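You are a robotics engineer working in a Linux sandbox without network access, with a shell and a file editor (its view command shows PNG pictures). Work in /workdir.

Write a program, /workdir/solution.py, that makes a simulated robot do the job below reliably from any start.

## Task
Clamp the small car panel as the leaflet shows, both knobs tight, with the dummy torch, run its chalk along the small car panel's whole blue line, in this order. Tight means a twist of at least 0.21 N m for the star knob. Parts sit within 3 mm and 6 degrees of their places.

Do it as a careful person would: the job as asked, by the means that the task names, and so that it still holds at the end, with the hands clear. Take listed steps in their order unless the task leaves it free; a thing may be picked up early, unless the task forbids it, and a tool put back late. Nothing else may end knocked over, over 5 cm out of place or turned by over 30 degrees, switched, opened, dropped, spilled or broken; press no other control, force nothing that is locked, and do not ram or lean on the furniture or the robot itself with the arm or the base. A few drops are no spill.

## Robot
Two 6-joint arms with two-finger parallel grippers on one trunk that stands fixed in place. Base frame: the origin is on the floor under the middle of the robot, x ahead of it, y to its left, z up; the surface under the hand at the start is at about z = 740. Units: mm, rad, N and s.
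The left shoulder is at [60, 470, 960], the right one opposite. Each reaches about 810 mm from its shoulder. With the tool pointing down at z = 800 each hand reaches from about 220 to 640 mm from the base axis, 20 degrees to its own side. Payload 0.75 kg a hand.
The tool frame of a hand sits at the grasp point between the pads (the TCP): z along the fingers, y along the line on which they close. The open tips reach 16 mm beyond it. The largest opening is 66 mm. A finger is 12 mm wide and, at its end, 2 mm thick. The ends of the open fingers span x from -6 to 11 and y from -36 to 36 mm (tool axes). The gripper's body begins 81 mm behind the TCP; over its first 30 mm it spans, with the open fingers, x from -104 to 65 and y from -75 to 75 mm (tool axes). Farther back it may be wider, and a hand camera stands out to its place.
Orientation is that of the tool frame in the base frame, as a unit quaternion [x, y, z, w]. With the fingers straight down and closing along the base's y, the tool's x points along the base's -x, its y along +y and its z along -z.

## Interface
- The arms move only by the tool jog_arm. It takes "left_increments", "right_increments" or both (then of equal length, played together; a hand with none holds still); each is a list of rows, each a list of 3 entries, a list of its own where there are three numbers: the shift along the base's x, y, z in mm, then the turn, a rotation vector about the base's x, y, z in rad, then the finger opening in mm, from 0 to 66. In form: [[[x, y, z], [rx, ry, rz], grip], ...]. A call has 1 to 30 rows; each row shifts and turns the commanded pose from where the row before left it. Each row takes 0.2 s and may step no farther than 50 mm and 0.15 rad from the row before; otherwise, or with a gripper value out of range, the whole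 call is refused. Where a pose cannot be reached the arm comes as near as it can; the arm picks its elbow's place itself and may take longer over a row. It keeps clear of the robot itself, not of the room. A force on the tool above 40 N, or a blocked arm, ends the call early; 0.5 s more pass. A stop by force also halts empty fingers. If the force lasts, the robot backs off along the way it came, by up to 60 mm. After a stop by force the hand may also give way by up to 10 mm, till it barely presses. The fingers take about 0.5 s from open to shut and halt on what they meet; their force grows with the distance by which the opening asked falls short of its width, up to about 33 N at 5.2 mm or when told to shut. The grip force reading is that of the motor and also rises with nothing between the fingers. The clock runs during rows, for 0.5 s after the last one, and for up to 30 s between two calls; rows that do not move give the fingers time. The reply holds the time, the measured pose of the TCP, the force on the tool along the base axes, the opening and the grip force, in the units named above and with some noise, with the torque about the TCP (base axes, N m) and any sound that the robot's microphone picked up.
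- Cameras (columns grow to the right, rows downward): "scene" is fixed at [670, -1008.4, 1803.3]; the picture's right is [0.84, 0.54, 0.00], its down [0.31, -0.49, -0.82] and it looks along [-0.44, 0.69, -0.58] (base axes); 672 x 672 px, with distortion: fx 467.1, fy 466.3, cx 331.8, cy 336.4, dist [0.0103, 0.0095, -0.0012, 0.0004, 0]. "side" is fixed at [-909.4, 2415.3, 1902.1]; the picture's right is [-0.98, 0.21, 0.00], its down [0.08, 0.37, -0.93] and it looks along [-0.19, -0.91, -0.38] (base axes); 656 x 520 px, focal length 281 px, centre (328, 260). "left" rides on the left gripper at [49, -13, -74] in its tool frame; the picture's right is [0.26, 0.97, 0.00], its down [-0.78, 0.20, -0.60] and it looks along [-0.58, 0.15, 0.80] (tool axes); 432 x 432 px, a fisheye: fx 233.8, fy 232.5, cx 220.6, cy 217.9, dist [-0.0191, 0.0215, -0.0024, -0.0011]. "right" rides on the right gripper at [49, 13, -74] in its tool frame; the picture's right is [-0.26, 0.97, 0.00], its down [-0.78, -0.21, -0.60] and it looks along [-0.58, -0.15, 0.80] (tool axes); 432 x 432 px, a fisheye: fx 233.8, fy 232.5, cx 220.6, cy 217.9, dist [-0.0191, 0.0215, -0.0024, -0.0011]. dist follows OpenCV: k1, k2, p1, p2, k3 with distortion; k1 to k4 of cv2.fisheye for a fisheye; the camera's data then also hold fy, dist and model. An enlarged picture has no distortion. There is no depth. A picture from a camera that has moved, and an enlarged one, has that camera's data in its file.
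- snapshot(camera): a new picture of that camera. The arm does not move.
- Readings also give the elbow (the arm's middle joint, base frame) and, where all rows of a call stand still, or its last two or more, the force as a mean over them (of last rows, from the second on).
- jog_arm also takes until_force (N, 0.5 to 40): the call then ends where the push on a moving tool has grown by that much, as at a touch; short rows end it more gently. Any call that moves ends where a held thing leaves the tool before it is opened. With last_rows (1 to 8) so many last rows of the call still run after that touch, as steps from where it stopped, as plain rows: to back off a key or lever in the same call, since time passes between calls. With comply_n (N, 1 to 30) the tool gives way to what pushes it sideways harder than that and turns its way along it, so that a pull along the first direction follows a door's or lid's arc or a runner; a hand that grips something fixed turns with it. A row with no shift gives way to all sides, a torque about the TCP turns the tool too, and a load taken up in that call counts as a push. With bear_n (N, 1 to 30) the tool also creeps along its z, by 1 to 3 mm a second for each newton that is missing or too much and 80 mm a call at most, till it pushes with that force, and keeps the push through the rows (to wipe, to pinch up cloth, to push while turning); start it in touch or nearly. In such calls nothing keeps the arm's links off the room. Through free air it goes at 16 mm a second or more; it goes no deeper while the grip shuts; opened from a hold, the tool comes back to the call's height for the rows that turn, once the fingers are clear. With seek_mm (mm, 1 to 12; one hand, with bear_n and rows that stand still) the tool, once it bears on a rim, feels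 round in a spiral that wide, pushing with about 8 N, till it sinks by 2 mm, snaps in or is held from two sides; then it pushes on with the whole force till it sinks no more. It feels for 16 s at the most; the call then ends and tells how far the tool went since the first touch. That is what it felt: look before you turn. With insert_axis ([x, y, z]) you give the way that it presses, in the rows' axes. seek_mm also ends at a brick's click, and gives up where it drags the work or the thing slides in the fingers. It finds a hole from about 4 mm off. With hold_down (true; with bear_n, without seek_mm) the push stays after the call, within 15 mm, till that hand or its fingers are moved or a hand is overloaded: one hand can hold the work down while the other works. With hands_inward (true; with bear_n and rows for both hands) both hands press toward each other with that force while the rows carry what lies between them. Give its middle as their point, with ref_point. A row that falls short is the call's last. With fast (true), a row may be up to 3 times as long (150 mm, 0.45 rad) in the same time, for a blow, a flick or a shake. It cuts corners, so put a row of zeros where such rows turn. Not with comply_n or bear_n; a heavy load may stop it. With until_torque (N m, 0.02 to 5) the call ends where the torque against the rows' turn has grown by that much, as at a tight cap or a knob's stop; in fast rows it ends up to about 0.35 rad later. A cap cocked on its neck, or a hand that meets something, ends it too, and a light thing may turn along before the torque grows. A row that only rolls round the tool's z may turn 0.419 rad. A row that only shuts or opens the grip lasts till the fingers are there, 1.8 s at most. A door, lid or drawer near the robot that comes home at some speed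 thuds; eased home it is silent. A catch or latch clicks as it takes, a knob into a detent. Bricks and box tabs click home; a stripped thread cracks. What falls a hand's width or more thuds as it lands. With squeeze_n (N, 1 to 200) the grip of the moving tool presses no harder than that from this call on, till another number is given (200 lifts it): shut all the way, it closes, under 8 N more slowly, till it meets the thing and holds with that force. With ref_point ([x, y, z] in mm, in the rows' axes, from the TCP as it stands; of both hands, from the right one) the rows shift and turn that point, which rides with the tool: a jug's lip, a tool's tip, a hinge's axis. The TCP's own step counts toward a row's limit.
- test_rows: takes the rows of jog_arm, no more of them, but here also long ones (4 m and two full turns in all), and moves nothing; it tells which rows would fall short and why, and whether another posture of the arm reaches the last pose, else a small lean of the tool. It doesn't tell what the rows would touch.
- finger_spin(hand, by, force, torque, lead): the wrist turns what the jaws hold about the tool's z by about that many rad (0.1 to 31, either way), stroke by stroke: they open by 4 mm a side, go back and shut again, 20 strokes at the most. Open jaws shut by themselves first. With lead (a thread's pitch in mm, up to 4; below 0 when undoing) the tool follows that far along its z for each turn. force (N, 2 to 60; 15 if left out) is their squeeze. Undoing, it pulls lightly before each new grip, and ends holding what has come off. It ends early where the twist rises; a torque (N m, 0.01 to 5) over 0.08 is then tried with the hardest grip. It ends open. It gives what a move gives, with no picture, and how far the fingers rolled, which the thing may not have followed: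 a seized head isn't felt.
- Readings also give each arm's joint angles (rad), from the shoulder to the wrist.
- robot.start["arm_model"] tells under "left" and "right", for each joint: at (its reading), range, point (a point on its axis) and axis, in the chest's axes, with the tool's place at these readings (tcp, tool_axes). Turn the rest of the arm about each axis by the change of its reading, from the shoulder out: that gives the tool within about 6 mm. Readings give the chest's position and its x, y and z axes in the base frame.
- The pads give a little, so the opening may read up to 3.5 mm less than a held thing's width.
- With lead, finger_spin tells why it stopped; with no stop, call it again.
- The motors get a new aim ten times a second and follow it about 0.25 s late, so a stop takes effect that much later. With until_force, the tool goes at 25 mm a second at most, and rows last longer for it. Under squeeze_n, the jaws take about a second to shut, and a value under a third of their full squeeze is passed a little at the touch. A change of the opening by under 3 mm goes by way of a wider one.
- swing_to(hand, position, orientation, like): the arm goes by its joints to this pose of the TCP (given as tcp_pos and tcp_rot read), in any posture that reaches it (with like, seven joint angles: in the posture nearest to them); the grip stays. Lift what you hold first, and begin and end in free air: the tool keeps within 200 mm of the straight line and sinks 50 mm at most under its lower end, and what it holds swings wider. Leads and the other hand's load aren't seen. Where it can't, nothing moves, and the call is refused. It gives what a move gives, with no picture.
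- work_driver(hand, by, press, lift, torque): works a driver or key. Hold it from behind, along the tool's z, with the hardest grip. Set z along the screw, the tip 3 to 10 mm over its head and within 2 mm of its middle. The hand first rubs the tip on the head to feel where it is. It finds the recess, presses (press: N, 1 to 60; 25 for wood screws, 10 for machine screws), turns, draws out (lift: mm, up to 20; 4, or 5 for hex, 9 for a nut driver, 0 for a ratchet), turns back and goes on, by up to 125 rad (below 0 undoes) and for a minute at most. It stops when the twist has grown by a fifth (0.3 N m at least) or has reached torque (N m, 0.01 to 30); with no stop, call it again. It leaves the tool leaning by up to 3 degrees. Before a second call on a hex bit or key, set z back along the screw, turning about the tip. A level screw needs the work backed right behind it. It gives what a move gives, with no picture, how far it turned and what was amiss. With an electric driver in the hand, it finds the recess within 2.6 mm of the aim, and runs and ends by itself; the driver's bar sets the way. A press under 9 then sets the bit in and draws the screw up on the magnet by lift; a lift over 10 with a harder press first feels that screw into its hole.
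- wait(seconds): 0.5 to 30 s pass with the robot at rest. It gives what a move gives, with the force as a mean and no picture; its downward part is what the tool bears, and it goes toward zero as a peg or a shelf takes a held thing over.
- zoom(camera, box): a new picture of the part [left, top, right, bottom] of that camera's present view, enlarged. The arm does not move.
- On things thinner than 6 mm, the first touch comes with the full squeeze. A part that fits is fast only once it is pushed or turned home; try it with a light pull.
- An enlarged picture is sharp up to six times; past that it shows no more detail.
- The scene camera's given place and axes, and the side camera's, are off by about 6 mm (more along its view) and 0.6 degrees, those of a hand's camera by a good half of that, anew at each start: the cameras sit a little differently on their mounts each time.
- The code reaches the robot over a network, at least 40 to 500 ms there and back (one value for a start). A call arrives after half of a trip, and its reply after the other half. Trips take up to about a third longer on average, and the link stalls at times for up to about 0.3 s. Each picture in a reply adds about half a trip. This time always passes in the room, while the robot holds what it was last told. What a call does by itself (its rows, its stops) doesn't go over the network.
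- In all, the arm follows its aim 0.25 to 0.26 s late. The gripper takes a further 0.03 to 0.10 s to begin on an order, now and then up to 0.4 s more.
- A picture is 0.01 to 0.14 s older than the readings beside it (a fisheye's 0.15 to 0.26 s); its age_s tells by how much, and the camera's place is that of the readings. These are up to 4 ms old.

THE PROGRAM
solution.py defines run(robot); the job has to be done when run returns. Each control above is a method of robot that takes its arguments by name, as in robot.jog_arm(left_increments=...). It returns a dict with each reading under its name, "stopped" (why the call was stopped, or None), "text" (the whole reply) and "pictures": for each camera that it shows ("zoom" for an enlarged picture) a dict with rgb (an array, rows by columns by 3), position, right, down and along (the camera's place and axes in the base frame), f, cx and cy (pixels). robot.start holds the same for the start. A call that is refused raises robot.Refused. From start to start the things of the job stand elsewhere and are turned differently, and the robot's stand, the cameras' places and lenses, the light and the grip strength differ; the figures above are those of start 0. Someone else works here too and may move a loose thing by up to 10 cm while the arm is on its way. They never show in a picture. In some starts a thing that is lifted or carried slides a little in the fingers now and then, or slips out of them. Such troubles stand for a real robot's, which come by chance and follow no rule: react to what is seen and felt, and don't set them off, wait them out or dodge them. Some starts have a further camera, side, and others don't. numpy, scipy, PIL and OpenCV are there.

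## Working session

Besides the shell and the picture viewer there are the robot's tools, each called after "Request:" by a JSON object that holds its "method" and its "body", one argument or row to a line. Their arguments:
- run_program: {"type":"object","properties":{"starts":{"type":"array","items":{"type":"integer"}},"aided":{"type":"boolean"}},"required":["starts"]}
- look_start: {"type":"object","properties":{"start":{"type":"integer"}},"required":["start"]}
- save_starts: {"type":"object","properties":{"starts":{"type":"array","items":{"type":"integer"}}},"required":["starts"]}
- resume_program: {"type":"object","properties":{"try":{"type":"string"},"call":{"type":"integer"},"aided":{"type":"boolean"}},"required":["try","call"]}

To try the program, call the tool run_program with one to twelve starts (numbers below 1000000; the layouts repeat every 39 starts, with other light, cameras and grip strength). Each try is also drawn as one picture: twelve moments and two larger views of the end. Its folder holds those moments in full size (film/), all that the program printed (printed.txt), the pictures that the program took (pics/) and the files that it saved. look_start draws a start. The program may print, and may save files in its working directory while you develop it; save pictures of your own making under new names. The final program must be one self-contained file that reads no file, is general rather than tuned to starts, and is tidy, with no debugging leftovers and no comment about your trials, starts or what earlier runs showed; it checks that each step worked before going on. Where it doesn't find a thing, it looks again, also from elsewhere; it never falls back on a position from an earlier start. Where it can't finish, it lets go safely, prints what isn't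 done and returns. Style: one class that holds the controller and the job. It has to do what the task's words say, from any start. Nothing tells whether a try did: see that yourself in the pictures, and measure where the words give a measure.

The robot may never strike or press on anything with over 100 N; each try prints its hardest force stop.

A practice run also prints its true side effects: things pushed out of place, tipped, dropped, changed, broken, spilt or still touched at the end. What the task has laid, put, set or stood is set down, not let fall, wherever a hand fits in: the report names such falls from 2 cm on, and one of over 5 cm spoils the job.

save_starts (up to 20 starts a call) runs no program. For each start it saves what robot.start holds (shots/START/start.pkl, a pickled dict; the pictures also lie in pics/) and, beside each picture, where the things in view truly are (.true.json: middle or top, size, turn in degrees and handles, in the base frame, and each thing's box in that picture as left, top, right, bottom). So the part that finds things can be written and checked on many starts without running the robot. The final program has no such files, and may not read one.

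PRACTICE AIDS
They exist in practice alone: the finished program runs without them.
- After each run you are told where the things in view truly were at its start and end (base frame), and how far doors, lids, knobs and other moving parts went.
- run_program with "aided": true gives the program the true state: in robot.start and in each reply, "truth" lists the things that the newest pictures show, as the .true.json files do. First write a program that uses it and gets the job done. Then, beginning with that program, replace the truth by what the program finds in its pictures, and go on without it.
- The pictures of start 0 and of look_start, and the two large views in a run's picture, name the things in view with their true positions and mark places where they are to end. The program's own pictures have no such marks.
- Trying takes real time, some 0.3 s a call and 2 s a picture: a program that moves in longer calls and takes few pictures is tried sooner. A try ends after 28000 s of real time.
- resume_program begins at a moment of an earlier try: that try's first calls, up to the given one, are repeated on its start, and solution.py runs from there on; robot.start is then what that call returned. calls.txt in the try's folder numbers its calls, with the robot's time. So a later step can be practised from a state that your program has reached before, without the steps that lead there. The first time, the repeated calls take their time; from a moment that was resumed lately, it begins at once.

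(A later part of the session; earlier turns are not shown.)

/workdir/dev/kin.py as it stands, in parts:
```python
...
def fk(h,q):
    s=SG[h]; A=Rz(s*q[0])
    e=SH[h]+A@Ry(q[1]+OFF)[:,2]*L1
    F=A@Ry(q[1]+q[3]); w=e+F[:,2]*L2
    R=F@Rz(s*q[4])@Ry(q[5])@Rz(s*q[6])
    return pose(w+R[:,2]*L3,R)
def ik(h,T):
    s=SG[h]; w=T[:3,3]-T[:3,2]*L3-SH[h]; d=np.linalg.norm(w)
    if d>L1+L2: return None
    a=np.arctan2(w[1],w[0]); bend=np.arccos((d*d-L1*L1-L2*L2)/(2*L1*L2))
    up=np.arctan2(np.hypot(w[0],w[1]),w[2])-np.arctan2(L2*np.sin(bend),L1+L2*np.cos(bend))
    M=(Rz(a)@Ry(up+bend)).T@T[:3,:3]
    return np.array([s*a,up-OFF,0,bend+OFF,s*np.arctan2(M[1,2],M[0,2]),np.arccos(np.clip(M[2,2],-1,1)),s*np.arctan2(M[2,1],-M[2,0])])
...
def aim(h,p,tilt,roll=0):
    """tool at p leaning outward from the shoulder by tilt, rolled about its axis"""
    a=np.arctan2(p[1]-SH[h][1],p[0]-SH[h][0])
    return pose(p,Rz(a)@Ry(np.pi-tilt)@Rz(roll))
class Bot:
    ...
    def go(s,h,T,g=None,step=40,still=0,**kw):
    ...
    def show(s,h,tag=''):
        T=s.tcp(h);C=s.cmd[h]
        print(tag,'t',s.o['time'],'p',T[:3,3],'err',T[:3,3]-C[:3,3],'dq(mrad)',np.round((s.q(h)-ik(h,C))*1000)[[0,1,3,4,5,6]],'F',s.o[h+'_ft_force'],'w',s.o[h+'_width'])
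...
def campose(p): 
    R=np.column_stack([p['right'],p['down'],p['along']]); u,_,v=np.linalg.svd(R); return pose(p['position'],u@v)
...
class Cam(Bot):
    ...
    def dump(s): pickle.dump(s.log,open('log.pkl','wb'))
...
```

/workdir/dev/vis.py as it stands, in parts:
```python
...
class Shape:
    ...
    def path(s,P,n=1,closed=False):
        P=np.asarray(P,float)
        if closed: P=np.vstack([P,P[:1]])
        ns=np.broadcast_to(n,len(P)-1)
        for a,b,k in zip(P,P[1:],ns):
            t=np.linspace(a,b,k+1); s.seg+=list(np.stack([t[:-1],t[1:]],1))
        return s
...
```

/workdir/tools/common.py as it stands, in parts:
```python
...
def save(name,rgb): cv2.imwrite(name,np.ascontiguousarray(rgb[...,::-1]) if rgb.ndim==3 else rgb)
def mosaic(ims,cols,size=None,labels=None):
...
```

```bash
cd /workdir; cat dev/vis.py dev/models.py; cat tools/common.py; cat solution.py
```

```text
from kin import *
import cv2
from scipy.spatial import ConvexHull
def skew(v): return np.array([[0,-v[2],v[1]],[v[2],0,-v[0]],[-v[1],v[0],0]])
def twist(x): return pose(x[:3],rv(x[3:]))
def untwist(T): return np.r_[T[:3,3],logr(T[:3,:3])]
def spread(shift,turn,frame=np.eye(4)):
    R,p=frame[:3,:3],frame[:3,3]
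    A=np.block([[R,skew(p)@R],[np.zeros((3,3)),R]])
    return A@np.diag(np.r_[np.ones(3)*shift,np.ones(3)*turn]**2)@A.T
def circle(x,y,r,n=32):
    a=np.arange(n)*2*np.pi/n; return np.c_[x+r*np.cos(a),y+r*np.sin(a)]
def rect(x0,x1,y0,y1): return np.array([[x0,y0],[x1,y0],[x1,y1],[x0,y1]],float)
def lift(o,z): return np.c_[o,np.full(len(o),z)]
class Shape:
    def __init__(s): s.seg=[]; s.cones=[]; s.solids=[]
    def path(s,P,n=1,closed=False):
        P=np.asarray(P,float)
        if closed: P=np.vstack([P,P[:1]])
        ns=np.broadcast_to(n,len(P)-1)
        for a,b,k in zip(P,P[1:],ns):
            t=np.linspace(a,b,k+1); s.seg+=list(np.stack([t[:-1],t[1:]],1))
        return s
    def ring(s,x,y,z,r,n=32): return s.path(lift(circle(x,y,r/np.cos(np.pi/n),n),z),closed=True)
    def cone(s,x,y,z0,z1,r0,r1,n=10):
        s.cones.append((x,y,z0,z1,r0,r1,n)); return s.solid(np.vstack([lift(circle(x,y,r0,12),z0),lift(circle(x,y,r1,12),z1)]))
    def solid(s,P):
        s.solids.append(np.unique(ConvexHull(P).equations.round(5),axis=0)); return s
    def prism(s,o,z0,z1,n=1,nv=0,bottom=True):
        s.path(lift(o,z1),n,True)
        if bottom: s.path(lift(o,z0),n,True)
        if nv:
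            for c in o: s.path([[*c,z0],[*c,z1]],nv)
        return s.solid(np.vstack([lift(o,z0),lift(o,z1)]))
    def edges(s,eye):
        seg=[np.array(s.seg)] if s.seg else []
        for x,y,z0,z1,r0,r1,n in s.cones:
            d=eye[:2]-[x,y]; a=np.arctan2(d[1],d[0]); re=r0+(r1-r0)*(eye[2]-z0)/(z1-z0)
            b=np.arccos(np.clip(re/np.hypot(*d),-1,1))
            for c in (a-b,a+b):
                t=np.linspace([x+r0*np.cos(c),y+r0*np.sin(c),z0],[x+r1*np.cos(c),y+r1*np.sin(c),z1],n+1)
                if abs(re)>np.hypot(*d): t[:]=t[0]
                seg.append(np.stack([t[:-1],t[1:]],1))
        return np.concatenate(seg)
def hidden(solids,eye,P,grow=-0.1):
    out=np.zeros(len(P),bool)
    for E in solids:
        a=E[:,:3]@eye+E[:,3]-grow; d=(P-eye)@E[:,:3].T
        t=-a/np.where(np.abs(d)<1e-9,1e-9,d)
        out|=np.maximum(np.where(d<0,t,0).max(1),0)<np.minimum(np.where(d>=0,t,1).min(1),1)
    return out
PX={'fisheye':0.5,None:0.5}
def proj(p,P): return project(p,P)-PX[p.get('model')]
FINGER=[]
def fingers_hide(p,Pc,grow=1.0):
    M=p.get('mount')
    if M is None: M=inv(p['tcp'])@campose(p)
    P=app(M,Pc); out=np.zeros(len(P),bool)
    for sg in (1,-1):
        f=lambda Q:Q*[1,sg,1]-[0,p['width']/2,0]
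        out|=hidden(FINGER,f(M[:3,3]),f(P),grow)
    return out
def visible(p,shape,T,others=()):
    eye=inv(T)[:3,3]; S=shape.edges(eye); P=S.mean(1); Pc=app(T,P)
    u=proj(p,Pc); t=proj(p,app(T,S[:,1]))-proj(p,app(T,S[:,0])); ln=np.linalg.norm(t,axis=1)
    ok=(u>4).all(1)&(u<427).all(1)&(ln>1e-3)&(Pc[:,2]>5)
    if p.get('model')=='fisheye': ok&=np.hypot(u[:,0]-p['cx'],u[:,1]-p['cy'])<232
    I=np.flatnonzero(ok)
    I=I[~hidden(shape.solids,eye,P[I])&~fingers_hide(p,Pc[I])]
    for sh,To in others: I=I[~hidden(sh.solids,inv(To)[:3,3],app(inv(To),Pc[I]),0.7)]
    n=np.c_[-t[I,1],t[I,0]]/ln[I,None]
    return I,P[I],u[I],n,np.minimum(ln[I]/3,1)
def image(p):
    if 'img' not in p: p['img']=cv2.GaussianBlur(p['rgb'].astype(np.float32),(0,0),0.8)
    return p['img']
def profiles(p,u,n,R):
    """edge peaks along the normals: offsets and strengths"""
    k=np.arange(-R-2,R+3); t=np.c_[n[:,1],-n[:,0]]; v=0
    for a in (-1,0,1):
        xy=(u[:,None]+a*t[:,None]+k[None,:,None]*n[:,None]).astype(np.float32)
        v=v+cv2.remap(image(p),xy[...,0],xy[...,1],cv2.INTER_CUBIC,borderMode=cv2.BORDER_REPLICATE)/3
    g=np.linalg.norm(v[:,2:]-v[:,:-2],axis=2)/2
    a,b,c=g[:,:-2],g[:,1:-1],g[:,2:]
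    peak=(b>=a)&(b>c)
    off=k[2:-2]+np.where(peak,0.5*(a-c)/np.minimum(a-2*b+c,-1e-6),0)
    return off,np.where(peak,b*b/(b*b+36),0)*(b>2)
def match(off,st,d,sig):
    e=off-d[:,None]; sc=st*np.exp(-0.5*(e/sig)**2); j=sc.argmax(1); i=np.arange(len(j))
    return e[i,j],sc[i,j]
def jac(p,T,P,n):
    u=proj(p,app(T,P))
    G=np.stack([((proj(p,app(T,P+0.01*e))-u)*n).sum(1)*100 for e in np.eye(3)],1)
    return u,np.c_[G,np.cross(P,G)]
def refine(pics,shape,T0,cov,T=None,sigs=(8,5,3,2,1.3,1),others=()):
    T=T0.copy() if T is None else T; info=np.linalg.inv(cov)
    for sig in sigs:
        D=[]
        for p in pics:
            I,P,u,n,w=visible(p,shape,T,others)
            if len(I): D.append((p,P,u,n,w)+profiles(p,u,n,int(2.5*sig+1)))
        for it in range(3):
            H=info.copy(); g=-info@untwist(inv(T0)@T); tot=got=0
            for p,P,u0,n,w,off,st in D:
                u,J=jac(p,T,P,n); e,sc=match(off,st,((u-u0)*n).sum(1),sig)
                W=w*sc/(0.7*sig)**2; H+=J.T@(W[:,None]*J); g+=J.T@(W*e); tot+=w.sum(); got+=(w*sc).sum()
            T=T@twist(np.linalg.solve(H,g))
    return T,got/max(tot,1e-9),np.linalg.inv(H)
def shift_search(p,shape,T,R,step=2):
    I,P,u,n,w=visible(p,shape,T)
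    if 'grad' not in p:
        im=cv2.GaussianBlur(image(p),(0,0),1.0); gx=cv2.Sobel(im,-1,1,0)/8; gy=cv2.Sobel(im,-1,0,1)/8
        m=(gx*gx+gy*gy).sum(2); p['grad']=np.dstack([(gx*gx-gy*gy).sum(2),2*(gx*gy).sum(2)])/(m+25)[...,None]
    k=np.arange(-R,R+1,step); d=np.stack(np.meshgrid(k,k),-1).reshape(-1,2)
    sub=slice(None,None,max(1,len(u)//300)); u,n,w=u[sub],n[sub],w[sub]
    xy=(u[None]+d[:,None]).astype(np.float32); v=cv2.remap(p['grad'],xy[...,0],xy[...,1],cv2.INTER_LINEAR)
    sc=(v*np.c_[n[:,0]**2-n[:,1]**2,2*n[:,0]*n[:,1]]).sum(2)@w/w.sum()
    return d[sc.argmax()],sc.max()
def draw(p,items,scale=2,box=None):
    im=cv2.resize(p['rgb'],None,fx=scale,fy=scale,interpolation=cv2.INTER_CUBIC)
    for k,(shape,T) in enumerate(items):
        I,P,u,n,w=visible(p,shape,T,[x for j,x in enumerate(items) if j!=k])
        for x,y in (u+0.5)*scale-0.5: cv2.circle(im,(int(round(x*16)),int(round(y*16))),10,[(0,255,0),(255,0,255),(0,255,255)][k%3],-1,cv2.LINE_AA,4)
    return im
def bundle(make,par,groups,free,iters=4,sig=1.5):
    """groups: list of [pics,T]; refines par and poses"""
    for it in range(iters):
        sh=make(**par); alt=[make(**{**par,k:par[k]+0.02}) for k in free]
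        H=np.eye(len(free))*0.5; g=np.zeros(len(free)); qs=[]
        for G in groups:
            G[1],q,_=refine(G[0],sh,G[1],spread(20,0.2),sigs=(sig*1.5,sig)); T=G[1]; qs.append(q); A=[];E=[];W=[]
            for p in G[0]:
                I,P,u,n,w=visible(p,sh,T)
                if not len(I): continue
                off,st=profiles(p,u,n,int(2.5*sig+1)); e,sc=match(off,st,np.zeros(len(u)),sig)
                _,J=jac(p,T,P,n); eye=inv(T)[:3,3]
                K=np.stack([((a.edges(eye).mean(1)[I]-P)*J[:,:3]).sum(1)/0.02 for a in alt],1)
                A.append(np.c_[J,K]);E.append(e);W.append(w*sc)
            if not A: continue
            A=np.vstack(A);E=np.concatenate(E);W=np.concatenate(W); N=A.T@(W[:,None]*A); b=A.T@(W*E)
            X=np.linalg.solve(N[:6,:6]+1e-6*np.eye(6),np.c_[N[:6,6:],b[:6]])
            H+=N[6:,6:]-N[6:,:6]@X[:,:-1]; g+=b[6:]-N[6:,:6]@X[:,-1]
        d=np.linalg.solve(H,g)
        for k,x in zip(free,d): par[k]=float(par[k]+x)
    sd=np.sqrt(np.diag(np.linalg.inv(H)))
    print('q %.2f'%np.mean(qs),' '.join('%s=%.2f(%.2f)'%(k,par[k],s) for k,s in zip(free,sd)))
def ray(p,uv):
    x=(uv[0]+PX[p.get('model')]-p['cx'])/p['f'];y=(uv[1]+PX[p.get('model')]-p['cy'])/p.get('fy',p['f'])
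    if p.get('model')=='fisheye':
        r=np.hypot(x,y);t=r;k=p['dist']
        for i in range(8): t=r/(1+t*t*(k[0]+t*t*(k[1]+t*t*(k[2]+t*t*k[3]))))
        return np.array([x/r*np.sin(t),y/r*np.sin(t),np.cos(t)])
    v=np.array([x,y,1]);return v/np.linalg.norm(v)
def onplane(p,T,uv,z):
    C=inv(T);d=C[:3,:3]@ray(p,uv);return C[:3,3]+d*(z-C[2,3])/d[2]
def true_pose(t): return pose([*t['centre'][:2],t['foot_top_z'][0]],Rz(np.radians(t['yaw'])))
from vis import *
import vis
_f=Shape().solid(np.vstack([lift(rect(-1.5,10,-.5,2),15),lift(rect(-17,22.5,4,22),-42),lift(rect(-23,23,5,25),-60),lift(rect(-23,23,5,25),-90)])).solid(np.vstack([lift(rect(15,23,4.5,22.5),-42),lift(rect(15,29,6,25),-47),lift(rect(15,30,6,25),-55),lift(rect(15,27,6,25),-63)]))
vis.FINGER+=_f.solids
def jig(W=149.6,D=104.7,H=15,X=102,yd=-75,ys=47,yp=73,hd=27,hs=73,hp=48,r=4,rs=3.85,td=1.8,ts=3.05,cd=3,cs=0.9,lw=35.25,l0=-95.45,l1=-78.8,zt=53.4,rd=4,tp=1.8,cp=3):
    s=Shape().prism(rect(-W,W,-D,D),0,H,[100,70,100,70],4)
    s.path(lift(rect(-lw,lw,l0,l1),H),[30,10,30,10],True)
    for x in (-X,X):
        s.cone(x,yd,H,hd-cd,rd,rd,8).ring(x,yd,hd-cd,rd,24).ring(x,yd,hd,td,12).ring(x,yd,H,rd,16)
        s.cone(x,yp,H,hp-cp,r,r,20).ring(x,yp,hp-cp,r,24).ring(x,yp,hp,tp,12).ring(x,yp,H,r,16)
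        s.cone(x,ys,H,hs-cs,rs,rs,40).ring(x,ys,hs-cs,rs,24).ring(x,ys,hs,ts,20).ring(x,ys,H,rs,16).ring(x,ys,zt,rs,24)
    return s
import inspect
def defaults(f): return {k:v.default for k,v in inspect.signature(f).parameters.items()}
def lock(p,sh,T0,R=30,cov=None):
    """coarse shift by turning the camera, then refine"""
    best=None
    c=app(T0,np.zeros(3)); c/=np.linalg.norm(c)
    for roll in (-.08,-.04,0,.04,.08):
        T=pose(R=rv(c*roll))@T0
        for RR in (R,6):
            d,sc=shift_search(p,sh,T,RR); u=visible(p,sh,T)[2].mean(0); a,b=ray(p,u),ray(p,u+d)
            T=pose(R=rv(np.cross(a,b)))@T
        T,q,C=refine([p],sh,T0,spread(10,0.1,inv(T0)) if cov is None else cov,T,sigs=(5,3,2,1.3,1))
        if best is None or q>best[1]: best=(T,q)
    return best
def rail(w=15,l=89,h=20,hh=22,y0=-74,y1=-12,y2=48,y3=74,yh=60,r0=4.7,r1=5.4,r2=4.7,r3=4.7):
    s=Shape().prism(rect(-w,w,-l,l),0,h,[15,90,15,90],10).prism(rect(-w,w,yh,l),h,hh,15,bottom=False)
    return s.ring(0,y0,h,r0).ring(0,y1,h,r1).ring(0,y2,h,r2).ring(0,y3,hh,r3)
def strap(w=12,l=41.5,h=12,yn=-28.5,wn=5,y0=2,y1=28,r0=4.6,r1=4.6):
    s=Shape().prism(np.array([[-wn,-l],[wn,-l],[w,yn],[w,l],[-w,l],[-w,yn]]),0,h,[8,12,50,20,50,12],8)
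    return s.ring(0,y0,h,r0).ring(0,y1,h,r1)
def collar(R=11,h=8,r=4.6,c=0.7,ci=0.6):
    return Shape().cone(0,0,0,h-c,R,R,8).ring(0,0,0,R,48).ring(0,0,h-c,R,64).ring(0,0,h,R-c,64).ring(0,0,h,r+ci,40).ring(0,0,h-ci,r,40)
def knob(R=15.4,a=1.1,b=0,h=23,z=8,r=4.6,rh=9):
    t=np.arange(96)*np.pi/48; rr=R+a*np.cos(6*t)+b*np.cos(12*t); o=np.c_[rr*np.cos(t),rr*np.sin(t)]
    s=Shape().path(lift(o,h),closed=True).path(lift(o,z),closed=True).ring(0,0,h,r).cone(0,0,0,z,rh,rh).ring(0,0,0,rh)
    s.solid(np.vstack([lift(circle(0,0,R-a,12),z),lift(circle(0,0,R-a,12),h)]))
    for k in range(3):
        oo=o[(np.r_[-4:5,44:53]+16*k)%96]; s.solid(np.vstack([lift(oo,z),lift(oo,h)]))
    return s
def pin(r=5,h=36,zc=27,rt=1.8):
    return Shape().cone(0,0,0,zc,r,r,27).cone(0,0,zc,h,r,rt,10).ring(0,0,0,r).ring(0,0,h,rt,16)
def arch(x,L,Hd,t):
    Rr=(L*L+Hd*Hd)/(2*Hd); return t+Hd-Rr+np.sqrt(Rr*Rr-x*x)
def line3(x,A,xl,z0,z2,z4,k):
    y=A*np.sin(np.pi*x/xl); return np.c_[x,y,z0-z2*(x/70)**2-z4*(x/70)**4-k*(y/12)**2]
def panel(L=124,W=45,t=2,c=8,X=102,r=5.6,dl=85,dw=27,A=12,xl=70,xe=70,z0=52,z2=32,z4=0,k=0,lw=2):
    o=np.array([[-L+c,-W],[L-c,-W],[L,-W+c],[L,W-c],[L-c,W],[-L+c,W],[-L,W-c],[-L,-W+c]])
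    s=Shape().prism(o,0,t,[110,6,40,6,110,6,40,6],bottom=False).ring(X,0,t,r).ring(-X,0,t,r)
    s.path(lift(rect(-dl,dl,-dw,dw),t),[60,20,60,20],True)
    x=np.linspace(-xe,xe,80); P=line3(x,A,xl,z0,z2,z4,k); d=np.gradient(P,axis=0); nz=np.c_[-np.gradient(P[:,2],x),0*x,1+0*x]; n=np.cross(d,nz); n/=np.linalg.norm(n,axis=1)[:,None]
    s.path(P+lw*n).path(P-lw*n).path([P[0]+lw*n[0],P[0]-lw*n[0]],3).path([P[-1]+lw*n[-1],P[-1]-lw*n[-1]],3)
    x=np.linspace(-80,80,9); z=2+46*(1-(x/80)**2)
    return s.solid(np.vstack([np.c_[x,0*x+22,z],np.c_[x,0*x-22,z]]))
def torch(r=12.5,h=130,z0=110,z1=118,c=1.5):
    return Shape().cone(0,0,60,h-c,r,r,40).ring(0,0,h-c,r,48).ring(0,0,h,r-c,48).ring(0,0,z0,r,48).ring(0,0,z1,r,48)
import json,pickle,numpy as np,cv2,glob
def load_start(s): return pickle.load(open(f'/workdir/shots/{s}/start.pkl','rb'))
def truth(s):
    best={}
    for c in ['scene','left','right','side']:
        try: t=json.load(open(f'/workdir/shots/{s}/pics/000_{c}.true.json'))['things']
        except: continue
        for x in t:
            if 'foot_top_z' in x: best[(x['name'],tuple(x['centre']))]=x
    return list(best.values())
def save(name,rgb): cv2.imwrite(name,np.ascontiguousarray(rgb[...,::-1]) if rgb.ndim==3 else rgb)
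def mosaic(ims,cols,size=None,labels=None):
    if size: ims=[cv2.resize(i,(size,size) if np.isscalar(size) else size,interpolation=cv2.INTER_AREA) for i in ims]
    ims=[np.ascontiguousarray(i if i.ndim==3 else np.dstack([i]*3)) for i in ims]
    h=max(i.shape[0] for i in ims); w=max(i.shape[1] for i in ims)
    rows=(len(ims)+cols-1)//cols
    out=np.zeros((rows*h,cols*w,3),np.uint8)
    for k,i in enumerate(ims):
        i=i.copy()
        if labels is not None:
            cv2.putText(i,str(labels[k]),(3,14),cv2.FONT_HERSHEY_SIMPLEX,0.5,(0,0,0),3);cv2.putText(i,str(labels[k]),(3,14),cv2.FONT_HERSHEY_SIMPLEX,0.5,(255,255,0),1)
        out[k//cols*h:k//cols*h+i.shape[0],k%cols*w:k%cols*w+i.shape[1]]=i
    return out
def load_pic(path):
    d=json.load(open(path[:-4]+'.json')); d={k:(np.array(v) if isinstance(v,list) else v) for k,v in d.items()}
    d['rgb']=cv2.imread(path)[...,::-1].copy(); return d
import sys; sys.path.insert(0,'/workdir/dev')
from vis import *
def run(robot):
    sys.stdout=open('log.txt','w',buffering=1)
    b=Cam(robot); h='left'
    def T_(name,xy,o=None):
        o=o or robot.snapshot(camera='scene')
        t=min([t for t in o['truth'] if name in t['name']],key=lambda t:np.hypot(t['centre'][0]-xy[0],t['centre'][1]-xy[1])); print('   ',t); return true_pose(t)
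    b.go('right',aim('right',np.array([300,-420,900.]),0))
    b.go('left',aim('left',np.array([330,130,900.]),0))
    for hh in ('left','right'):
        for g in (66,50,34,20,10,66):
            b.jog(hh,(0,0,0),g=g,n=5); b.snap(hh,'fing'); b.zoom(hh,[130,110,310,290],'fing')
    hh='right'
    b.go(hh,aim(hh,np.array([300,-420,790.]),0),g=30,still=2); b.show(hh)
    o=b.jog(hh,(0,0,-60),n=12,until_force=6); b.show(hh,'touch'); print(o['text'])
    b.cmd[hh]=b.tcp(hh)
    for i in range(4): b.jog(hh,(0,0,-4),still=2); b.show(hh,'press')
    b.jog(hh,(0,0,150),n=5)
    R=T_('rail',(408,318))
    G=R@pose((0,0,17),Rz(np.pi/2)@DOWN)
    b.go(h,pose((0,0,100))@G,g=50); b.go(h,G,still=2); b.show(h,'at rail')
    o=b.jog(h,(0,0,0),g=0,n=5); b.show(h,'shut'); print(o['left_grasp_force']); T_('rail',(408,318))
    b.jog(h,(0,0,80),n=8,still=3); b.show(h,'up'); T_('rail',(408,318)); b.snap(h,'rail')
    b.jog(h,(0,0,-80),n=8,still=2); b.show(h,'down'); b.jog(h,(0,0,0),g=50,n=3)
    for dy in (30,55):
        R=T_('rail',(408,318));G=R@pose((0,dy,17),Rz(np.pi/2)@DOWN)
        b.go(h,pose((0,0,40))@G); b.go(h,G,still=2); b.show(h,'at rail')
        o=b.jog(h,(0,0,0),g=0,n=5); b.show(h,'shut')
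        b.jog(h,(0,0,40),n=8,still=3); b.show(h,'up'); T_('rail',(408,318)); b.snap(h,'rail')
        b.r.wait(seconds=10);T_('rail',(408,318))
        b.jog(h,(0,0,-40),n=8,still=2); b.show(h,'down'); b.jog(h,(0,0,0),g=50,n=3)
    b.jog(h,(0,0,120),n=4,g=66)
    J=T_('trim jig',(0,0)); P=app(J,[-102,47,62.])
    G=aim(h,P,0.4,1.2)
    b.go(h,pose((0,0,80))@G); b.go(h,G,still=2); b.show(h,'at stud')
    b.jog(h,(0,0,0),g=0,n=5); b.show(h,'shut')
    for i in range(8):
        o=b.jog(h,(-10,0,0),n=2,still=1); b.show(h,'pull')
        if o['stopped']: break
    T_('trim jig',(0,0))
    b.jog(h,(0,0,0),g=66,n=3); b.jog(h,(0,0,100),n=4)
    b.dump()
```

View /workdir/start0/pics/000_scene.png

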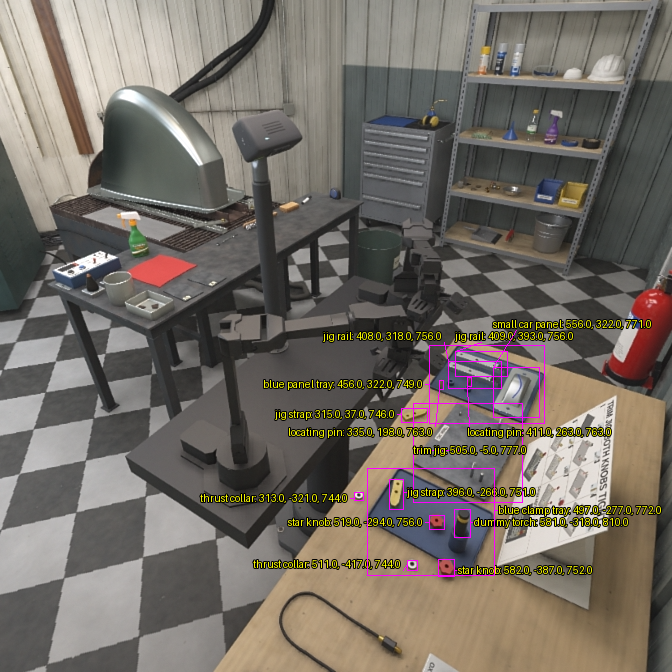

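```bash
cd /workdir; ls runs/007_start0 runs/007_start0/pics runs/008_start0 runs/008_start0/pics; cat runs/008_start0/log.txt | cut -c1-260; cat tools/ls_truth.py
```

```text
runs/007_start0:
calls.txt
film
film.png
log.pkl
pics
printed.txt
solution.py

runs/007_start0/pics:
000_left.json
000_left.png
000_right.json
000_right.png
000_scene.json
000_scene.png
000_side.json
000_side.png
003_right.json
003_right.png
006_zoom.json
006_zoom.png
008_zoom.json
008_zoom.png
010_zoom.json
010_zoom.png
012_zoom.json
012_zoom.png
015_zoom.json
015_zoom.png
017_zoom.json
017_zoom.png
019_zoom.json
019_zoom.png
021_zoom.json
021_zoom.png
024_zoom.json
024_zoom.png
026_zoom.json
026_zoom.png
028_zoom.json
028_zoom.png
030_zoom.json
030_zoom.png

runs/008_start0:
calls.txt
film
film.png
log.pkl
log.txt
pics
printed.txt
solution.py

runs/008_start0/pics:
000_left.json
000_left.png
000_right.json
000_right.png
000_scene.json
000_scene.png
000_side.json
000_side.png
005_left.json
005_left.png
006_zoom.json
006_zoom.png
008_left.json
008_left.png
009_zoom.json
009_zoom.png
011_left.json
011_left.png
012_zoom.json
012_zoom.png
015_left.json
015_left.png
016_zoom.json
016_zoom.png
018_left.json
018_left.png
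019_zoom.json
019_zoom.png
022_left.json
022_left.png
023_zoom.json
023_zoom.png
025_right.json
025_right.png
026_zoom.json
026_zoom.png
028_right.json
028_right.png
029_zoom.json
029_zoom.png
032_right.json
032_right.png
033_zoom.json
033_zoom.png
035_right.json
035_right.png
036_zoom.json
036_zoom.png
038_right.json
038_right.png
039_zoom.json
039_zoom.png
042_right.json
042_right.png
043_zoom.json
043_zoom.png
053_scene.json
053_scene.png
058_scene.json
058_scene.png
060_scene.json
060_scene.png
061_left.json
061_left.png
064_scene.json
064_scene.png
070_scene.json
070_scene.png
071_left.json
071_left.png
074_scene.json
074_scene.png
077_scene.json
077_scene.png
083_scene.json
083_scene.png
084_left.json
084_left.png
087_scene.json
087_scene.png
092_scene.json
092_scene.png
106_scene.json
106_scene.png
 t 33.8 p [ 299.9 -420.   794. ] err [-0.1  0.   4. ] dq(mrad) [-13. -20.   5.  31.   8. -37.] F [0.6, 0.8, 1.6] w 30.4
STOP stopped in row 10 (right hand): the force on the tool changed by as much as was asked; the commanded pose now lies on the row's line, as far along as the tool got
touch t 36.5 p [ 299.5 -420.2  757.7] err [0. 0. 0.] dq(mrad) [ 1.  0.  0. -6.  2.  4.] F [0.8, 1.2, 0.1] w 29.9
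time: 36.5
left_tcp_pos: [327.4, 133.8, 898.2]
left_tcp_rot: [0.436, 0.9, -0.007, -0.014]
left_ft_force: [1.5, -1.6, 0.0]
left_ft_torque: [0.08, -0.02, -0.01]
left_width: 65.9
left_grasp_force: 0.0
left_joint angles: [0.888, 0.354, 0.0, 1.639, 0.026, 1.169, -0.026]
left_elbow: [161.8, 345.7, 1222.0]
right_tcp_pos: [299.5, -420.2, 757.7]
right_tcp_rot: [-0.103, 0.995, 0.007, 0.003]
right_ft_force: [0.8, 1.2, 0.1]
right_ft_torque: [0.03, -0.05, 0.05]
right_width: 29.9
right_grasp_force: 0.1
right_joint angles: [0.195, 0.25, 0.0, 2.512, 0.031, 0.375, -0.042]
right_elbow: [187.8, -445.4, 1236.5]
right joints allow a turn about the tool's z of: [3.142, -2.967]
chest position: [0.1, -0.0, 960.1]
chest axes: [[1.0, 0.0, 0.0], [0.0, 1.0, 0.0], [0.0, 0.0, 1.0]]
stopped in row 10 (right hand): the force on the tool changed by as much as was asked; the commanded pose now lies on the row's line, as far along as the tool got
press t 37.9 p [ 299.6 -420.3  757.6] err [ 0.1 -0.1  3.9] dq(mrad) [  1. -16.   1.  -8.  17.  10.] F [-4.2, -1.7, 18.0] w 29.8
STOP stopped in row 3 (right hand): the force on the tool passed its limit at 41 N (the readings are from after the stop); the commanded pose is now the measured one
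press t 39.5 p [ 299.5 -420.3  757.7] err [0. 0. 0.] dq(mrad) [-0.  0.  0. -1.  2.  2.] F [0.5, 0.5, 3.4] w 29.8
press t 40.8 p [ 299.6 -420.3  757.6] err [0.1 0.  3.9] dq(mrad) [ -0. -16.   1.  -3.  17.   4.] F [-5.0, -2.6, 24.3] w 30.2
STOP stopped in row 3 (right hand): the force on the tool passed its limit at 40 N (the readings are from after the stop); the commanded pose is now the measured one
press t 42.5 p [ 299.5 -420.3  757.7] err [0. 0. 0.] dq(mrad) [-0.  0.  0. -1.  1.  2.] F [0.2, 0.1, 2.6] w 29.9
    {'name': 'jig rail', 'centre': [408.0, 318.0, 756.0], 'size': [30.0, 178.0, 22.0], 'yaw': -90.0, 'tilt': 0, 'foot_top_z': [745.0, 767.0]}
at rail t 48.1 p [405.6 318.1 767.1] err [-2.4  0.1  5.1] dq(mrad) [ -9. -20.  14.  35.   2. -42.] F [-0.1, -0.9, 1.8] w 50.1
shut t 50.0 p [405.3 317.  767.1] err [-2.7 -1.   5.1] dq(mrad) [ -7. -20.  14.  38.   0. -44.] F [0.5, -1.7, 5.6] w 29.6
32.9
    {'name': 'jig rail', 'centre': [408.0, 321.0, 756.0], 'size': [30.0, 178.0, 22.0], 'yaw': -91.0, 'tilt': 0, 'foot_top_z': [745.0, 767.0]}
STOP stopped in row 11 (left hand): the held thing left the tool; the commanded pose is now the measured one
up t 53.2 p [398.9 320.2 835.3] err [0. 0. 0.] dq(mrad) [-2.  1. -2.  2.  2. -4.] F [-0.3, 0.6, 0.7] w 0.0
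    {'name': 'jig rail', 'centre': [399.0, 327.0, 756.0], 'size': [30.0, 178.0, 22.0], 'yaw': -94.0, 'tilt': 0, 'foot_top_z': [745.0, 767.0]}
STOP stopped in row 10 (left hand): the force on the tool passed its limit at 47 N (the readings are from after the stop); the commanded pose is now the measured one
down t 56.1 p [402.5 316.4 781.6] err [0. 0. 0.] dq(mrad) [-0. -1. -1.  2.  0. -2.] F [0.6, -0.4, 2.1] w 14.0
    {'name': 'jig rail', 'centre': [399.0, 327.0, 756.0], 'size': [30.0, 178.0, 22.0], 'yaw': -94.0, 'tilt': 0, 'foot_top_z': [745.0, 767.0]}
at rail t 60.4 p [430.4 324.5 763.4] err [ 1.47 -0.41  1.4 ] dq(mrad) [-1. -4. -2.  2. -1. -1.] F [0.6, -0.8, 1.9] w 50.2
shut t 62.3 p [430.5 324.1 763.4] err [ 1.57 -0.81  1.4 ] dq(mrad) [-1. -2. -2.  3. -3. -1.] F [-0.9, -1.9, 3.9] w 30.2
up t 65.2 p [423.9 327.6 791.2] err [ -5.03   2.69 -10.8 ] dq(mrad) [-1. 24.  7. -0. -7. -1.] F [1.7, -1.3, -5.4] w 29.5
    {'name': 'jig rail', 'centre': [392.0, 334.0, 784.0], 'size': [30.0, 178.0, 22.0], 'yaw': -95.0, 'tilt': 1, 'foot_top_z': [772.0, 797.0]}
    {'name': 'jig rail', 'centre': [393.0, 334.0, 786.0], 'size': [30.0, 178.0, 22.0], 'yaw': -95.0, 'tilt': 1, 'foot_top_z': [775.0, 798.0]}
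down t 79.3 p [429.8 325.7 764.5] err [0.87 0.79 2.5 ] dq(mrad) [-3. -6. -2. -2.  6. -1.] F [0.5, -1.0, 1.1] w 29.5
    {'name': 'jig rail', 'centre': [398.0, 333.0, 756.0], 'size': [30.0, 178.0, 22.0], 'yaw': -95.0, 'tilt': 0, 'foot_top_z': [745.0, 767.0]}
at rail t 83.3 p [452.1 327.9 762.7] err [-0.69 -0.31  0.7 ] dq(mrad) [ 3. -2.  0. -3.  3. -1.] F [-2.3, -0.1, 1.3] w 49.5
shut t 85.2 p [451.6 327.6 762.3] err [-1.19 -0.61  0.3 ] dq(mrad) [ 1.  0. -2.  3.  9. -1.] F [-2.2, 0.3, 1.8] w 29.5
up t 88.1 p [447.1 330.2 789.1] err [ -5.69   1.99 -12.9 ] dq(mrad) [ 1. 28.  6. -2. -3. -1.] F [0.7, -0.5, -6.3] w 29.5
    {'name': 'jig rail', 'centre': [393.0, 340.0, 783.0], 'size': [30.0, 178.0, 22.0], 'yaw': -96.0, 'tilt': 0, 'foot_top_z': [772.0, 794.0]}
    {'name': 'jig rail', 'centre': [395.0, 340.0, 784.0], 'size': [30.0, 178.0, 22.0], 'yaw': -96.0, 'tilt': 1, 'foot_top_z': [773.0, 796.0]}
down t 102.2 p [454.1 328.2 762.8] err [ 1.31 -0.01  0.8 ] dq(mrad) [-0.  0. -4.  0.  2. -1.] F [-0.2, -0.9, 3.6] w 29.5
    {'name': 'trim jig', 'centre': [505.0, -5.0, 777.0], 'size': [300.0, 210.0, 73.0], 'yaw': -94.0, 'tilt': 0, 'foot_top_z': [740.0, 813.0]}
at stud t 110.4 p [561.   96.8 800.9] err [ 2.    3.33 -1.1 ] dq(mrad) [-12.   8. -14.  26.  21. -25.] F [0.0, -0.2, 1.8] w 65.7
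shut t 112.5 p [562.2 100.5 798.7] err [ 3.2   7.03 -3.3 ] dq(mrad) [-18.  10. -11.  28.  19. -32.] F [-2.0, 2.5, 0.9] w 0.0
pull t 113.8 p [553.3 106.5 783.8] err [  4.3   13.03 -18.2 ] dq(mrad) [-28.  38. -18.  29.  21. -40.] F [6.7, -2.9, -1.2] w 0.0
pull t 115.0 p [538.5 100.8 782.7] err [ -0.5    7.33 -19.3 ] dq(mrad) [-16.  38. -17.  32.  22. -44.] F [6.0, -5.5, -2.5] w 0.0
pull t 116.3 p [529.5 101.1 782.8] err [  0.5    7.63 -19.2 ] dq(mrad) [-18.  40. -20.  35.  22. -44.] F [7.0, -4.4, -2.9] w 0.0
pull t 117.5 p [519.5 100.7 783.6] err [  0.5    7.23 -18.4 ] dq(mrad) [-18.  39. -21.  36.  23. -44.] F [4.8, -4.2, -2.1] w 0.0
pull t 118.8 p [509.9 101.1 783.8] err [  0.9    7.63 -18.2 ] dq(mrad) [-20.  39. -18.  38.  20. -47.] F [5.5, -4.4, -2.8] w 0.0
pull t 120.1 p [500.5 101.1 785. ] err [  1.5    7.63 -17.  ] dq(mrad) [-19.  36. -18.  38.  19. -49.] F [4.8, -4.0, -2.0] w 0.0
pull t 121.4 p [490.6 101.2 784.7] err [  1.6    7.73 -17.3 ] dq(mrad) [-20.  37. -16.  40.  17. -51.] F [4.8, -5.0, -1.6] w 0.0
pull t 122.7 p [480.6 101.5 786.4] err [  1.6    8.03 -15.6 ] dq(mrad) [-20.  33. -14.  42.  17. -55.] F [4.0, -3.4, -3.7] w 0.0
    {'name': 'trim jig', 'centre': [505.0, -5.0, 777.0], 'size': [300.0, 210.0, 73.0], 'yaw': -94.0, 'tilt': 0, 'foot_top_z': [740.0, 813.0]}
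import json,glob,pickle,sys
import numpy as np
for s in range(20):
    th=None
    best={}
    for c in ['scene','left','right','side']:
        try: t=json.load(open(f'shots/{s}/pics/000_{c}.true.json'))['things']
        except: continue
        for x in [x for x in t if 'foot_top_z' in x]: best[(x['name'],tuple(x['centre']))]=x
    d=pickle.load(open(f'shots/{s}/start.pkl','rb'))
    print('==',s,'L',d['left_tcp_pos'],'R',d['right_tcp_pos'],'chest',d['chest position'],'scene',d['pictures']['scene']['position'], d['pictures']['scene']['rgb'].shape[:2],d['pictures']['scene']['f'],d['pictures']['left']['rgb'].shape[:2],d['pictures']['left']['f'],d['pictures']['left'].get('model'), d['arm_model']['left']['point'][1])
    short={'trim jig':'J','jig rail':'R','locating pin':'p','small car panel':'P','jig strap':'S','thrust collar':'c','star knob':'K','dummy torch':'T','blue clamp tray':'CT','blue panel tray':'PT'}
    print('  ',' '.join(f"{short.get(x['name'],x['name'])}({x['centre'][0]:.0f},{x['centre'][1]:.0f},{x['foot_top_z'][0]:.0f}|{x['yaw']:.0f}{'/t%d'%x['tilt'] if x['tilt'] else ''})" for x in best.values()))
    sizes=set((x['name'],tuple(x['size'])) for x in best.values())
    if s==0: s0=sizes
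    else: print('  ',sizes-s0)
```

```bash
cd /workdir; python3 tools/ls_truth.py | grep -v '^==' | grep -v 'set()' | cut -c1-420 | nl -v0
```

```text
     0	   J(505,-5,740|-94) R(409,393,745|-90) p(411,263,745|70) R(408,318,745|-90) p(335,198,745|-71) P(556,322,745|-90) S(396,-266,745|17) S(315,37,740|146) c(313,-321,740|66) c(511,-417,740|-10) K(519,-294,745|-26) K(582,-387,739|77/t6) T(581,-318,745|-90/t1) CT(497,-277,740|-90) PT(456,322,740|-90)
     1	   J(496,101,740|-87) R(437,485,745|-90) p(685,310,740|-42) R(437,410,745|-90) p(659,51,740|-130) P(585,415,745|-90) S(532,-323,740|-105) S(346,-155,745|-155) c(350,53,740|117) c(355,-323,740|34) K(494,-95,745|-102) K(629,-105,740|100) T(540,-214,745|-88/t1) CT(455,-178,740|-88) black plug(543,-495,735|-90/t90)
     2	   {('black plug', (18.0, 21.0, 50.0))}
     3	   J(532,37,740|-93) R(439,423,745|-92) p(300,164,740|-24) R(437,348,745|-92) p(334,144,740|-34) P(585,349,745|-92) S(645,-275,740|-11) S(334,-365,740|-135) c(564,-210,745|-121) c(507,-166,745|-71) K(336,-9,740|1) K(488,-225,745|-5) T(554,-274,745|-90/t1) CT(470,-235,740|-90) PT(485,351,740|-92)
     4	   J(520,28,740|-89) R(420,436,745|-89) p(292,91,740|16) R(435,371,745|-91) p(349,310,745|161) P(583,374,745|-91) S(341,-46,740|82) S(315,-148,740|155) c(343,-373,740|-180) c(474,-307,745|20) K(371,127,740|-22) K(363,-237,745|151) T(554,-275,745|-90/t1) CT(470,-235,740|-90) PT(483,375,740|-91)
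     5	   J(511,52,740|-91) R(436,460,745|-99) p(312,374,740|-170) R(448,365,745|-89) p(357,-76,740|-52) P(596,372,745|-89) S(307,-324,740|-10) S(397,-185,745|-117) c(312,-94,740|-47) c(513,-196,745|40) K(520,-261,745|161) K(673,-86,740|116) T(565,-276,745|-93/t1) CT(484,-231,740|-93) PT(496,370,740|-89)
     6	   J(536,-62,740|-88) R(423,363,745|-88) R(425,288,745|-88) p(365,9,740|-108) P(573,297,745|-88) S(367,-125,740|9) S(440,-337,745|-93) c(330,-16,740|79) c(498,-411,745|-87) K(488,-471,740|24) K(645,-269,740|158) T(552,-370,745|-89/t1) CT(467,-332,740|-89) black plug(543,-645,735|-90/t90) PT(473,294,740|-88)
     7	   {('black plug', (18.0, 21.0, 50.0))}
     8	   J(455,95,740|-90) R(382,470,745|38) p(289,-22,740|-71) R(305,167,740|175) p(457,363,745|-179) P(516,452,745|-86) S(389,-368,740|36) S(319,-201,745|-159) c(258,19,740|-134) K(438,-239,745|-145) K(300,-315,740|46) T(511,-215,745|-90/t1) CT(427,-176,740|-90) black plug(493,-495,735|-90/t90) black plug(493,-595,735|-90/t90)
     9	   {('black plug', (18.0, 21.0, 50.0))}
    10	   J(505,45,740|-90) R(437,435,745|-90) p(302,188,740|-10) R(437,360,745|-90) P(585,365,745|-90) S(400,-280,745|125) S(310,-199,740|155) c(325,-46,740|108) c(343,-385,740|37) K(665,-66,740|128) T(554,-275,745|-90/t1) CT(470,-235,740|-90) PT(485,365,740|-90)
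    11	   J(620,81,740|88) R(490,490,745|-87) p(600,261,740|145) R(493,415,745|-87) p(412,343,745|-99) P(641,427,745|-87) S(358,-240,740|-172) S(465,-195,745|-90) c(480,-34,740|5) c(365,8,740|137) K(636,-139,745|119) T(610,-229,745|-90/t1) CT(526,-190,740|-90)
    12	   J(529,46,740|-96) R(445,462,745|-90) p(428,274,745|-155) R(446,387,745|-90) p(372,157,740|83) P(594,393,745|-90) S(662,-221,740|-124) S(455,-413,740|-41) c(606,-365,740|43) c(355,-375,740|-15) K(484,-242,745|-19) K(340,-39,740|153) T(554,-274,745|-90/t1) CT(470,-235,740|-90)
    13	   J(440,45,740|-88) R(439,446,745|-93) p(316,376,740|28) R(435,372,745|-93) p(496,499,745|92) P(583,368,745|-93) S(377,-407,740|-60) S(601,-364,740|80) c(487,-369,740|147) c(293,-115,740|3) K(645,-220,740|-46) K(623,-96,740|-36) T(554,-275,745|-90/t1) CT(470,-235,740|-90) black plug(543,-545,735|-90/t90)
    14	   {('black plug', (18.0, 21.0, 50.0))}
    15	   J(520,89,740|89) R(393,486,745|-94) p(325,101,740|115) R(387,411,745|-94) p(276,135,740|-119) P(535,404,745|-94) S(463,-343,740|-69) S(299,14,740|77) c(435,-232,745|95) c(396,-177,745|-176) K(372,162,740|22) K(351,-55,740|134) T(504,-225,745|-90/t1) CT(420,-185,740|-90) PT(435,412,740|-94) black plug(493,-495,735|-90/t90)
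    16	   {('black plug', (18.0, 21.0, 50.0))}
    17	   J(522,38,740|-88) R(428,445,745|-85) p(338,482,745|71) R(435,370,745|-85) p(524,286,745|17) P(581,388,745|-85) S(339,84,740|-59) S(329,-81,740|146) c(367,-253,745|6) c(333,-384,740|-164) K(325,-186,739|-1/t6) K(508,-265,745|180) T(554,-275,745|-90/t1) CT(470,-235,740|-90) PT(482,380,740|-85)
    18	   J(548,51,740|-92) R(445,456,745|-91) p(483,279,745|27) R(444,381,745|-91) p(340,148,740|60) P(592,382,745|-91) S(441,-220,745|165) S(662,-181,740|-145) c(320,21,740|-85) c(474,-374,740|-118) K(383,-360,740|65) K(349,-160,745|178) T(554,-274,745|-90/t1) CT(470,-235,740|-90)
    19	   J(537,34,740|-86) R(403,465,745|-89) p(363,7,740|-87) R(404,390,745|-89) p(315,83,740|87) P(552,398,745|-89) S(435,-405,740|-114) S(478,-237,745|-27) c(696,-199,740|63) c(383,-187,745|44) K(660,-271,740|122) K(340,-79,740|81) T(557,-286,745|-91/t1) CT(474,-244,740|-91) black plug(543,-545,735|-90/t90)
    20	   {('black plug', (18.0, 21.0, 50.0))}
    21	   J(526,-58,740|-95) R(360,8,740|-175) p(320,-142,740|-110) R(451,327,745|24) p(494,211,745|37) P(586,286,745|-90) S(562,-474,740|86) S(647,-334,740|-92) c(293,-245,740|152) c(305,-179,740|94) K(383,-522,740|-38) K(654,-262,740|-33) T(554,-375,745|-90/t1) CT(470,-335,740|-90) PT(486,287,740|-90) black plug(543,-645,735|-90/t90)
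    22	   {('black plug', (18.0, 21.0, 50.0))}
    23	   J(512,1,740|-89) R(425,394,745|-90) p(348,-49,740|134) R(425,319,745|-90) p(366,263,745|-144) P(573,325,745|-90) S(314,-404,740|-177) S(426,-313,745|-92) c(380,-425,740|84) c(335,-98,740|56) K(426,-239,745|-180) K(310,-179,740|-154) T(558,-321,745|-90/t1) CT(475,-280,740|-90) PT(473,324,740|-90)
    24	   J(511,89,740|-1) R(429,507,745|-96) p(373,563,745|-103) R(383,235,740|87) p(761,350,740|-131) P(569,422,745|-96) S(315,0,740|-174) S(469,-161,745|73) c(492,-291,740|-116) c(553,-338,740|-154) K(334,-355,740|-93) K(357,-127,745|111) T(508,-224,745|-91/t1) CT(424,-183,740|-91) PT(470,432,740|-96)
    25	   J(524,-9,740|19) R(431,373,745|-85) p(322,83,740|-94) R(437,299,745|-85) p(299,-81,740|-38) P(584,315,745|-85) S(353,-465,740|-90) S(475,-457,740|69) c(498,-200,745|97) c(309,-348,740|39) K(443,-269,745|27) K(664,-227,740|-98) T(567,-316,745|-91/t1) CT(484,-274,740|-91) PT(484,307,740|-85)
    26	   J(495,34,740|-88) R(446,430,745|-91) p(325,38,740|-159) R(445,355,745|-91) p(291,329,740|90) P(593,357,745|-91) S(458,-259,745|82) S(657,-207,740|119) c(367,-255,745|-171) c(318,-114,740|-90) K(314,-255,740|14) K(337,-61,740|103) T(554,-275,745|-90/t1) CT(470,-235,740|-90) PT(493,359,740|-91) black plug(543,-545,735|-90/t90)
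    27	   {('black plug', (18.0, 21.0, 50.0))}
```

```bash
cd /workdir; cat > tools/t1.py <<'E'
import sys; sys.path[:0]=['/workdir/dev','/workdir/tools']
from common import *; from models import *
L=pickle.load(open('runs/008_start0/log.pkl','rb'))
print([(p['hand'],p['tag'],p['width'],p.get('model')) for p in L])
save('tmp/a.png',mosaic([L[i]['rgb'] for i in (0,4,8,9,24,25)],3))
E
python3 tools/t1.py; ls tmp
```

```text
[('left', 'fing', 66.2, 'fisheye'), ('left', 'fing', 66.2, None), ('left', 'fing', 49.9, 'fisheye'), ('left', 'fing', 49.9, None), ('left', 'fing', 34.0, 'fisheye'), ('left', 'fing', 34.0, None), ('left', 'fing', 20.0, 'fisheye'), ('left', 'fing', 20.0, None), ('left', 'fing', 9.7, 'fisheye'), ('left', 'fing', 9.7, None), ('left', 'fing', 65.9, 'fisheye'), ('left', 'fing', 65.9, None), ('right', 'fing', 66.1, 'fisheye'), ('right', 'fing', 66.1, None), ('right', 'fing', 50.0, 'fisheye'), ('right', 'fing', 50.0, None), ('right', 'fing', 34.1, 'fisheye'), ('right', 'fing', 34.1, None), ('right', 'fing', 20.2, 'fisheye'), ('right', 'fing', 20.2, None), ('right', 'fing', 10.0, 'fisheye'), ('right', 'fing', 10.0, None), ('right', 'fing', 66.0, 'fisheye'), ('right', 'fing', 66.0, None), ('left', 'rail', 0.0, 'fisheye'), ('left', 'rail', 29.5, 'fisheye'), ('left', 'rail', 29.5, 'fisheye')]
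a.png
b.png
kinerr.pkl
lefts.png
rights.png
scenes.png
```

View /workdir/tmp/a.png

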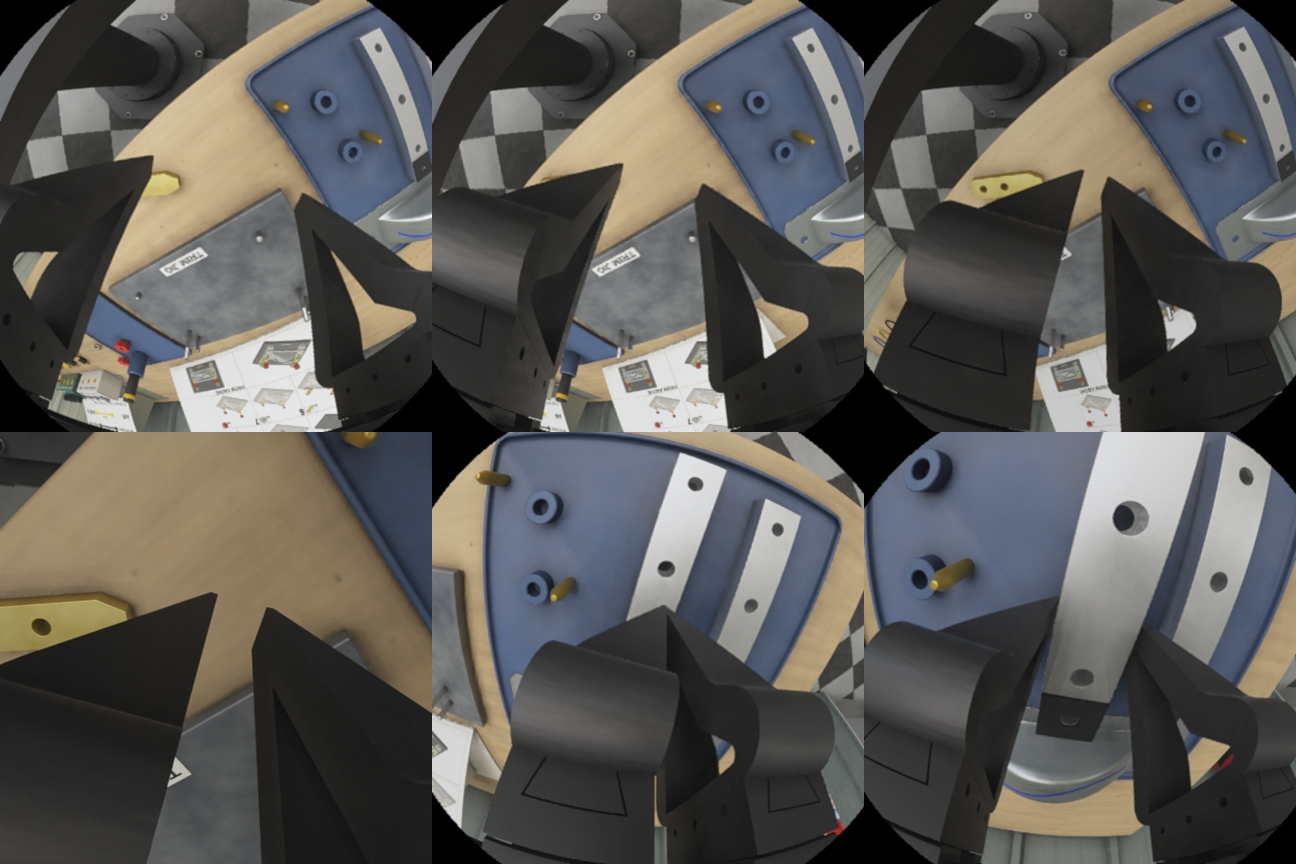

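```bash
cd /workdir; cat > solution.py <<'E'
import sys; sys.path.insert(0,'/workdir/dev')
from vis import *
def run(robot):
    sys.stdout=open('log.txt','w',buffering=1)
    b=Cam(robot); rng=np.random.default_rng(1); log=[]
    print(robot.test_rows(left_increments=[[[0,0,0],[0,0,0],66],[[900,0,0],[0,0,0],66]]))
    for h,sg in (('left',1),('right',-1)):
        T=aim(h,np.array([300,420*sg,1000.]),0.1)
        o=robot.swing_to(hand=h,position=list(T[:3,3]),orientation=list(Rot.from_matrix(T[:3,:3]).as_quat())); b.o.update(o); b.cmd[h]=T; print(o['text']); b.show(h)
    for h,sg in (('left',1),('right',-1)):
        for k,(p,tilt) in enumerate([((330,300,860),0.2),((480,150,880),0.3),((570,80,900),0.55)]):
            T=aim(h,np.array(p)*[1,sg,1.],tilt); b.go(h,T); q0=ik(h,T)
            d=np.zeros(7)
            for i in range(40):
                d=d*0.7+rng.normal(size=7)*[1,1.5,0,1.5,1,1,1]*rng.choice([0.006,0.012,0.025])
                n=int(rng.choice([0,1,3]))
                T=fk(h,q0+d); t0=b.o['time']; b.go(h,T,still=n)
                r=dict(h=h,k=k,still=n,cmd=ik(h,b.cmd[h]),t0=t0,**{a.replace(h+'_',''):v for a,v in b.o.items() if a.startswith(h) or a=='time'})
                if i%4==0: r['cam']=campose(robot.snapshot(camera=h)['pictures'][h])
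                log.append(r)
        b.go(h,aim(h,np.array([300,420*sg,1000.]),0.1))
    pickle.dump((log,b.mount,robot.start['arm_model']),open('log.pkl','wb'))
E
```

```text
(no output)
```

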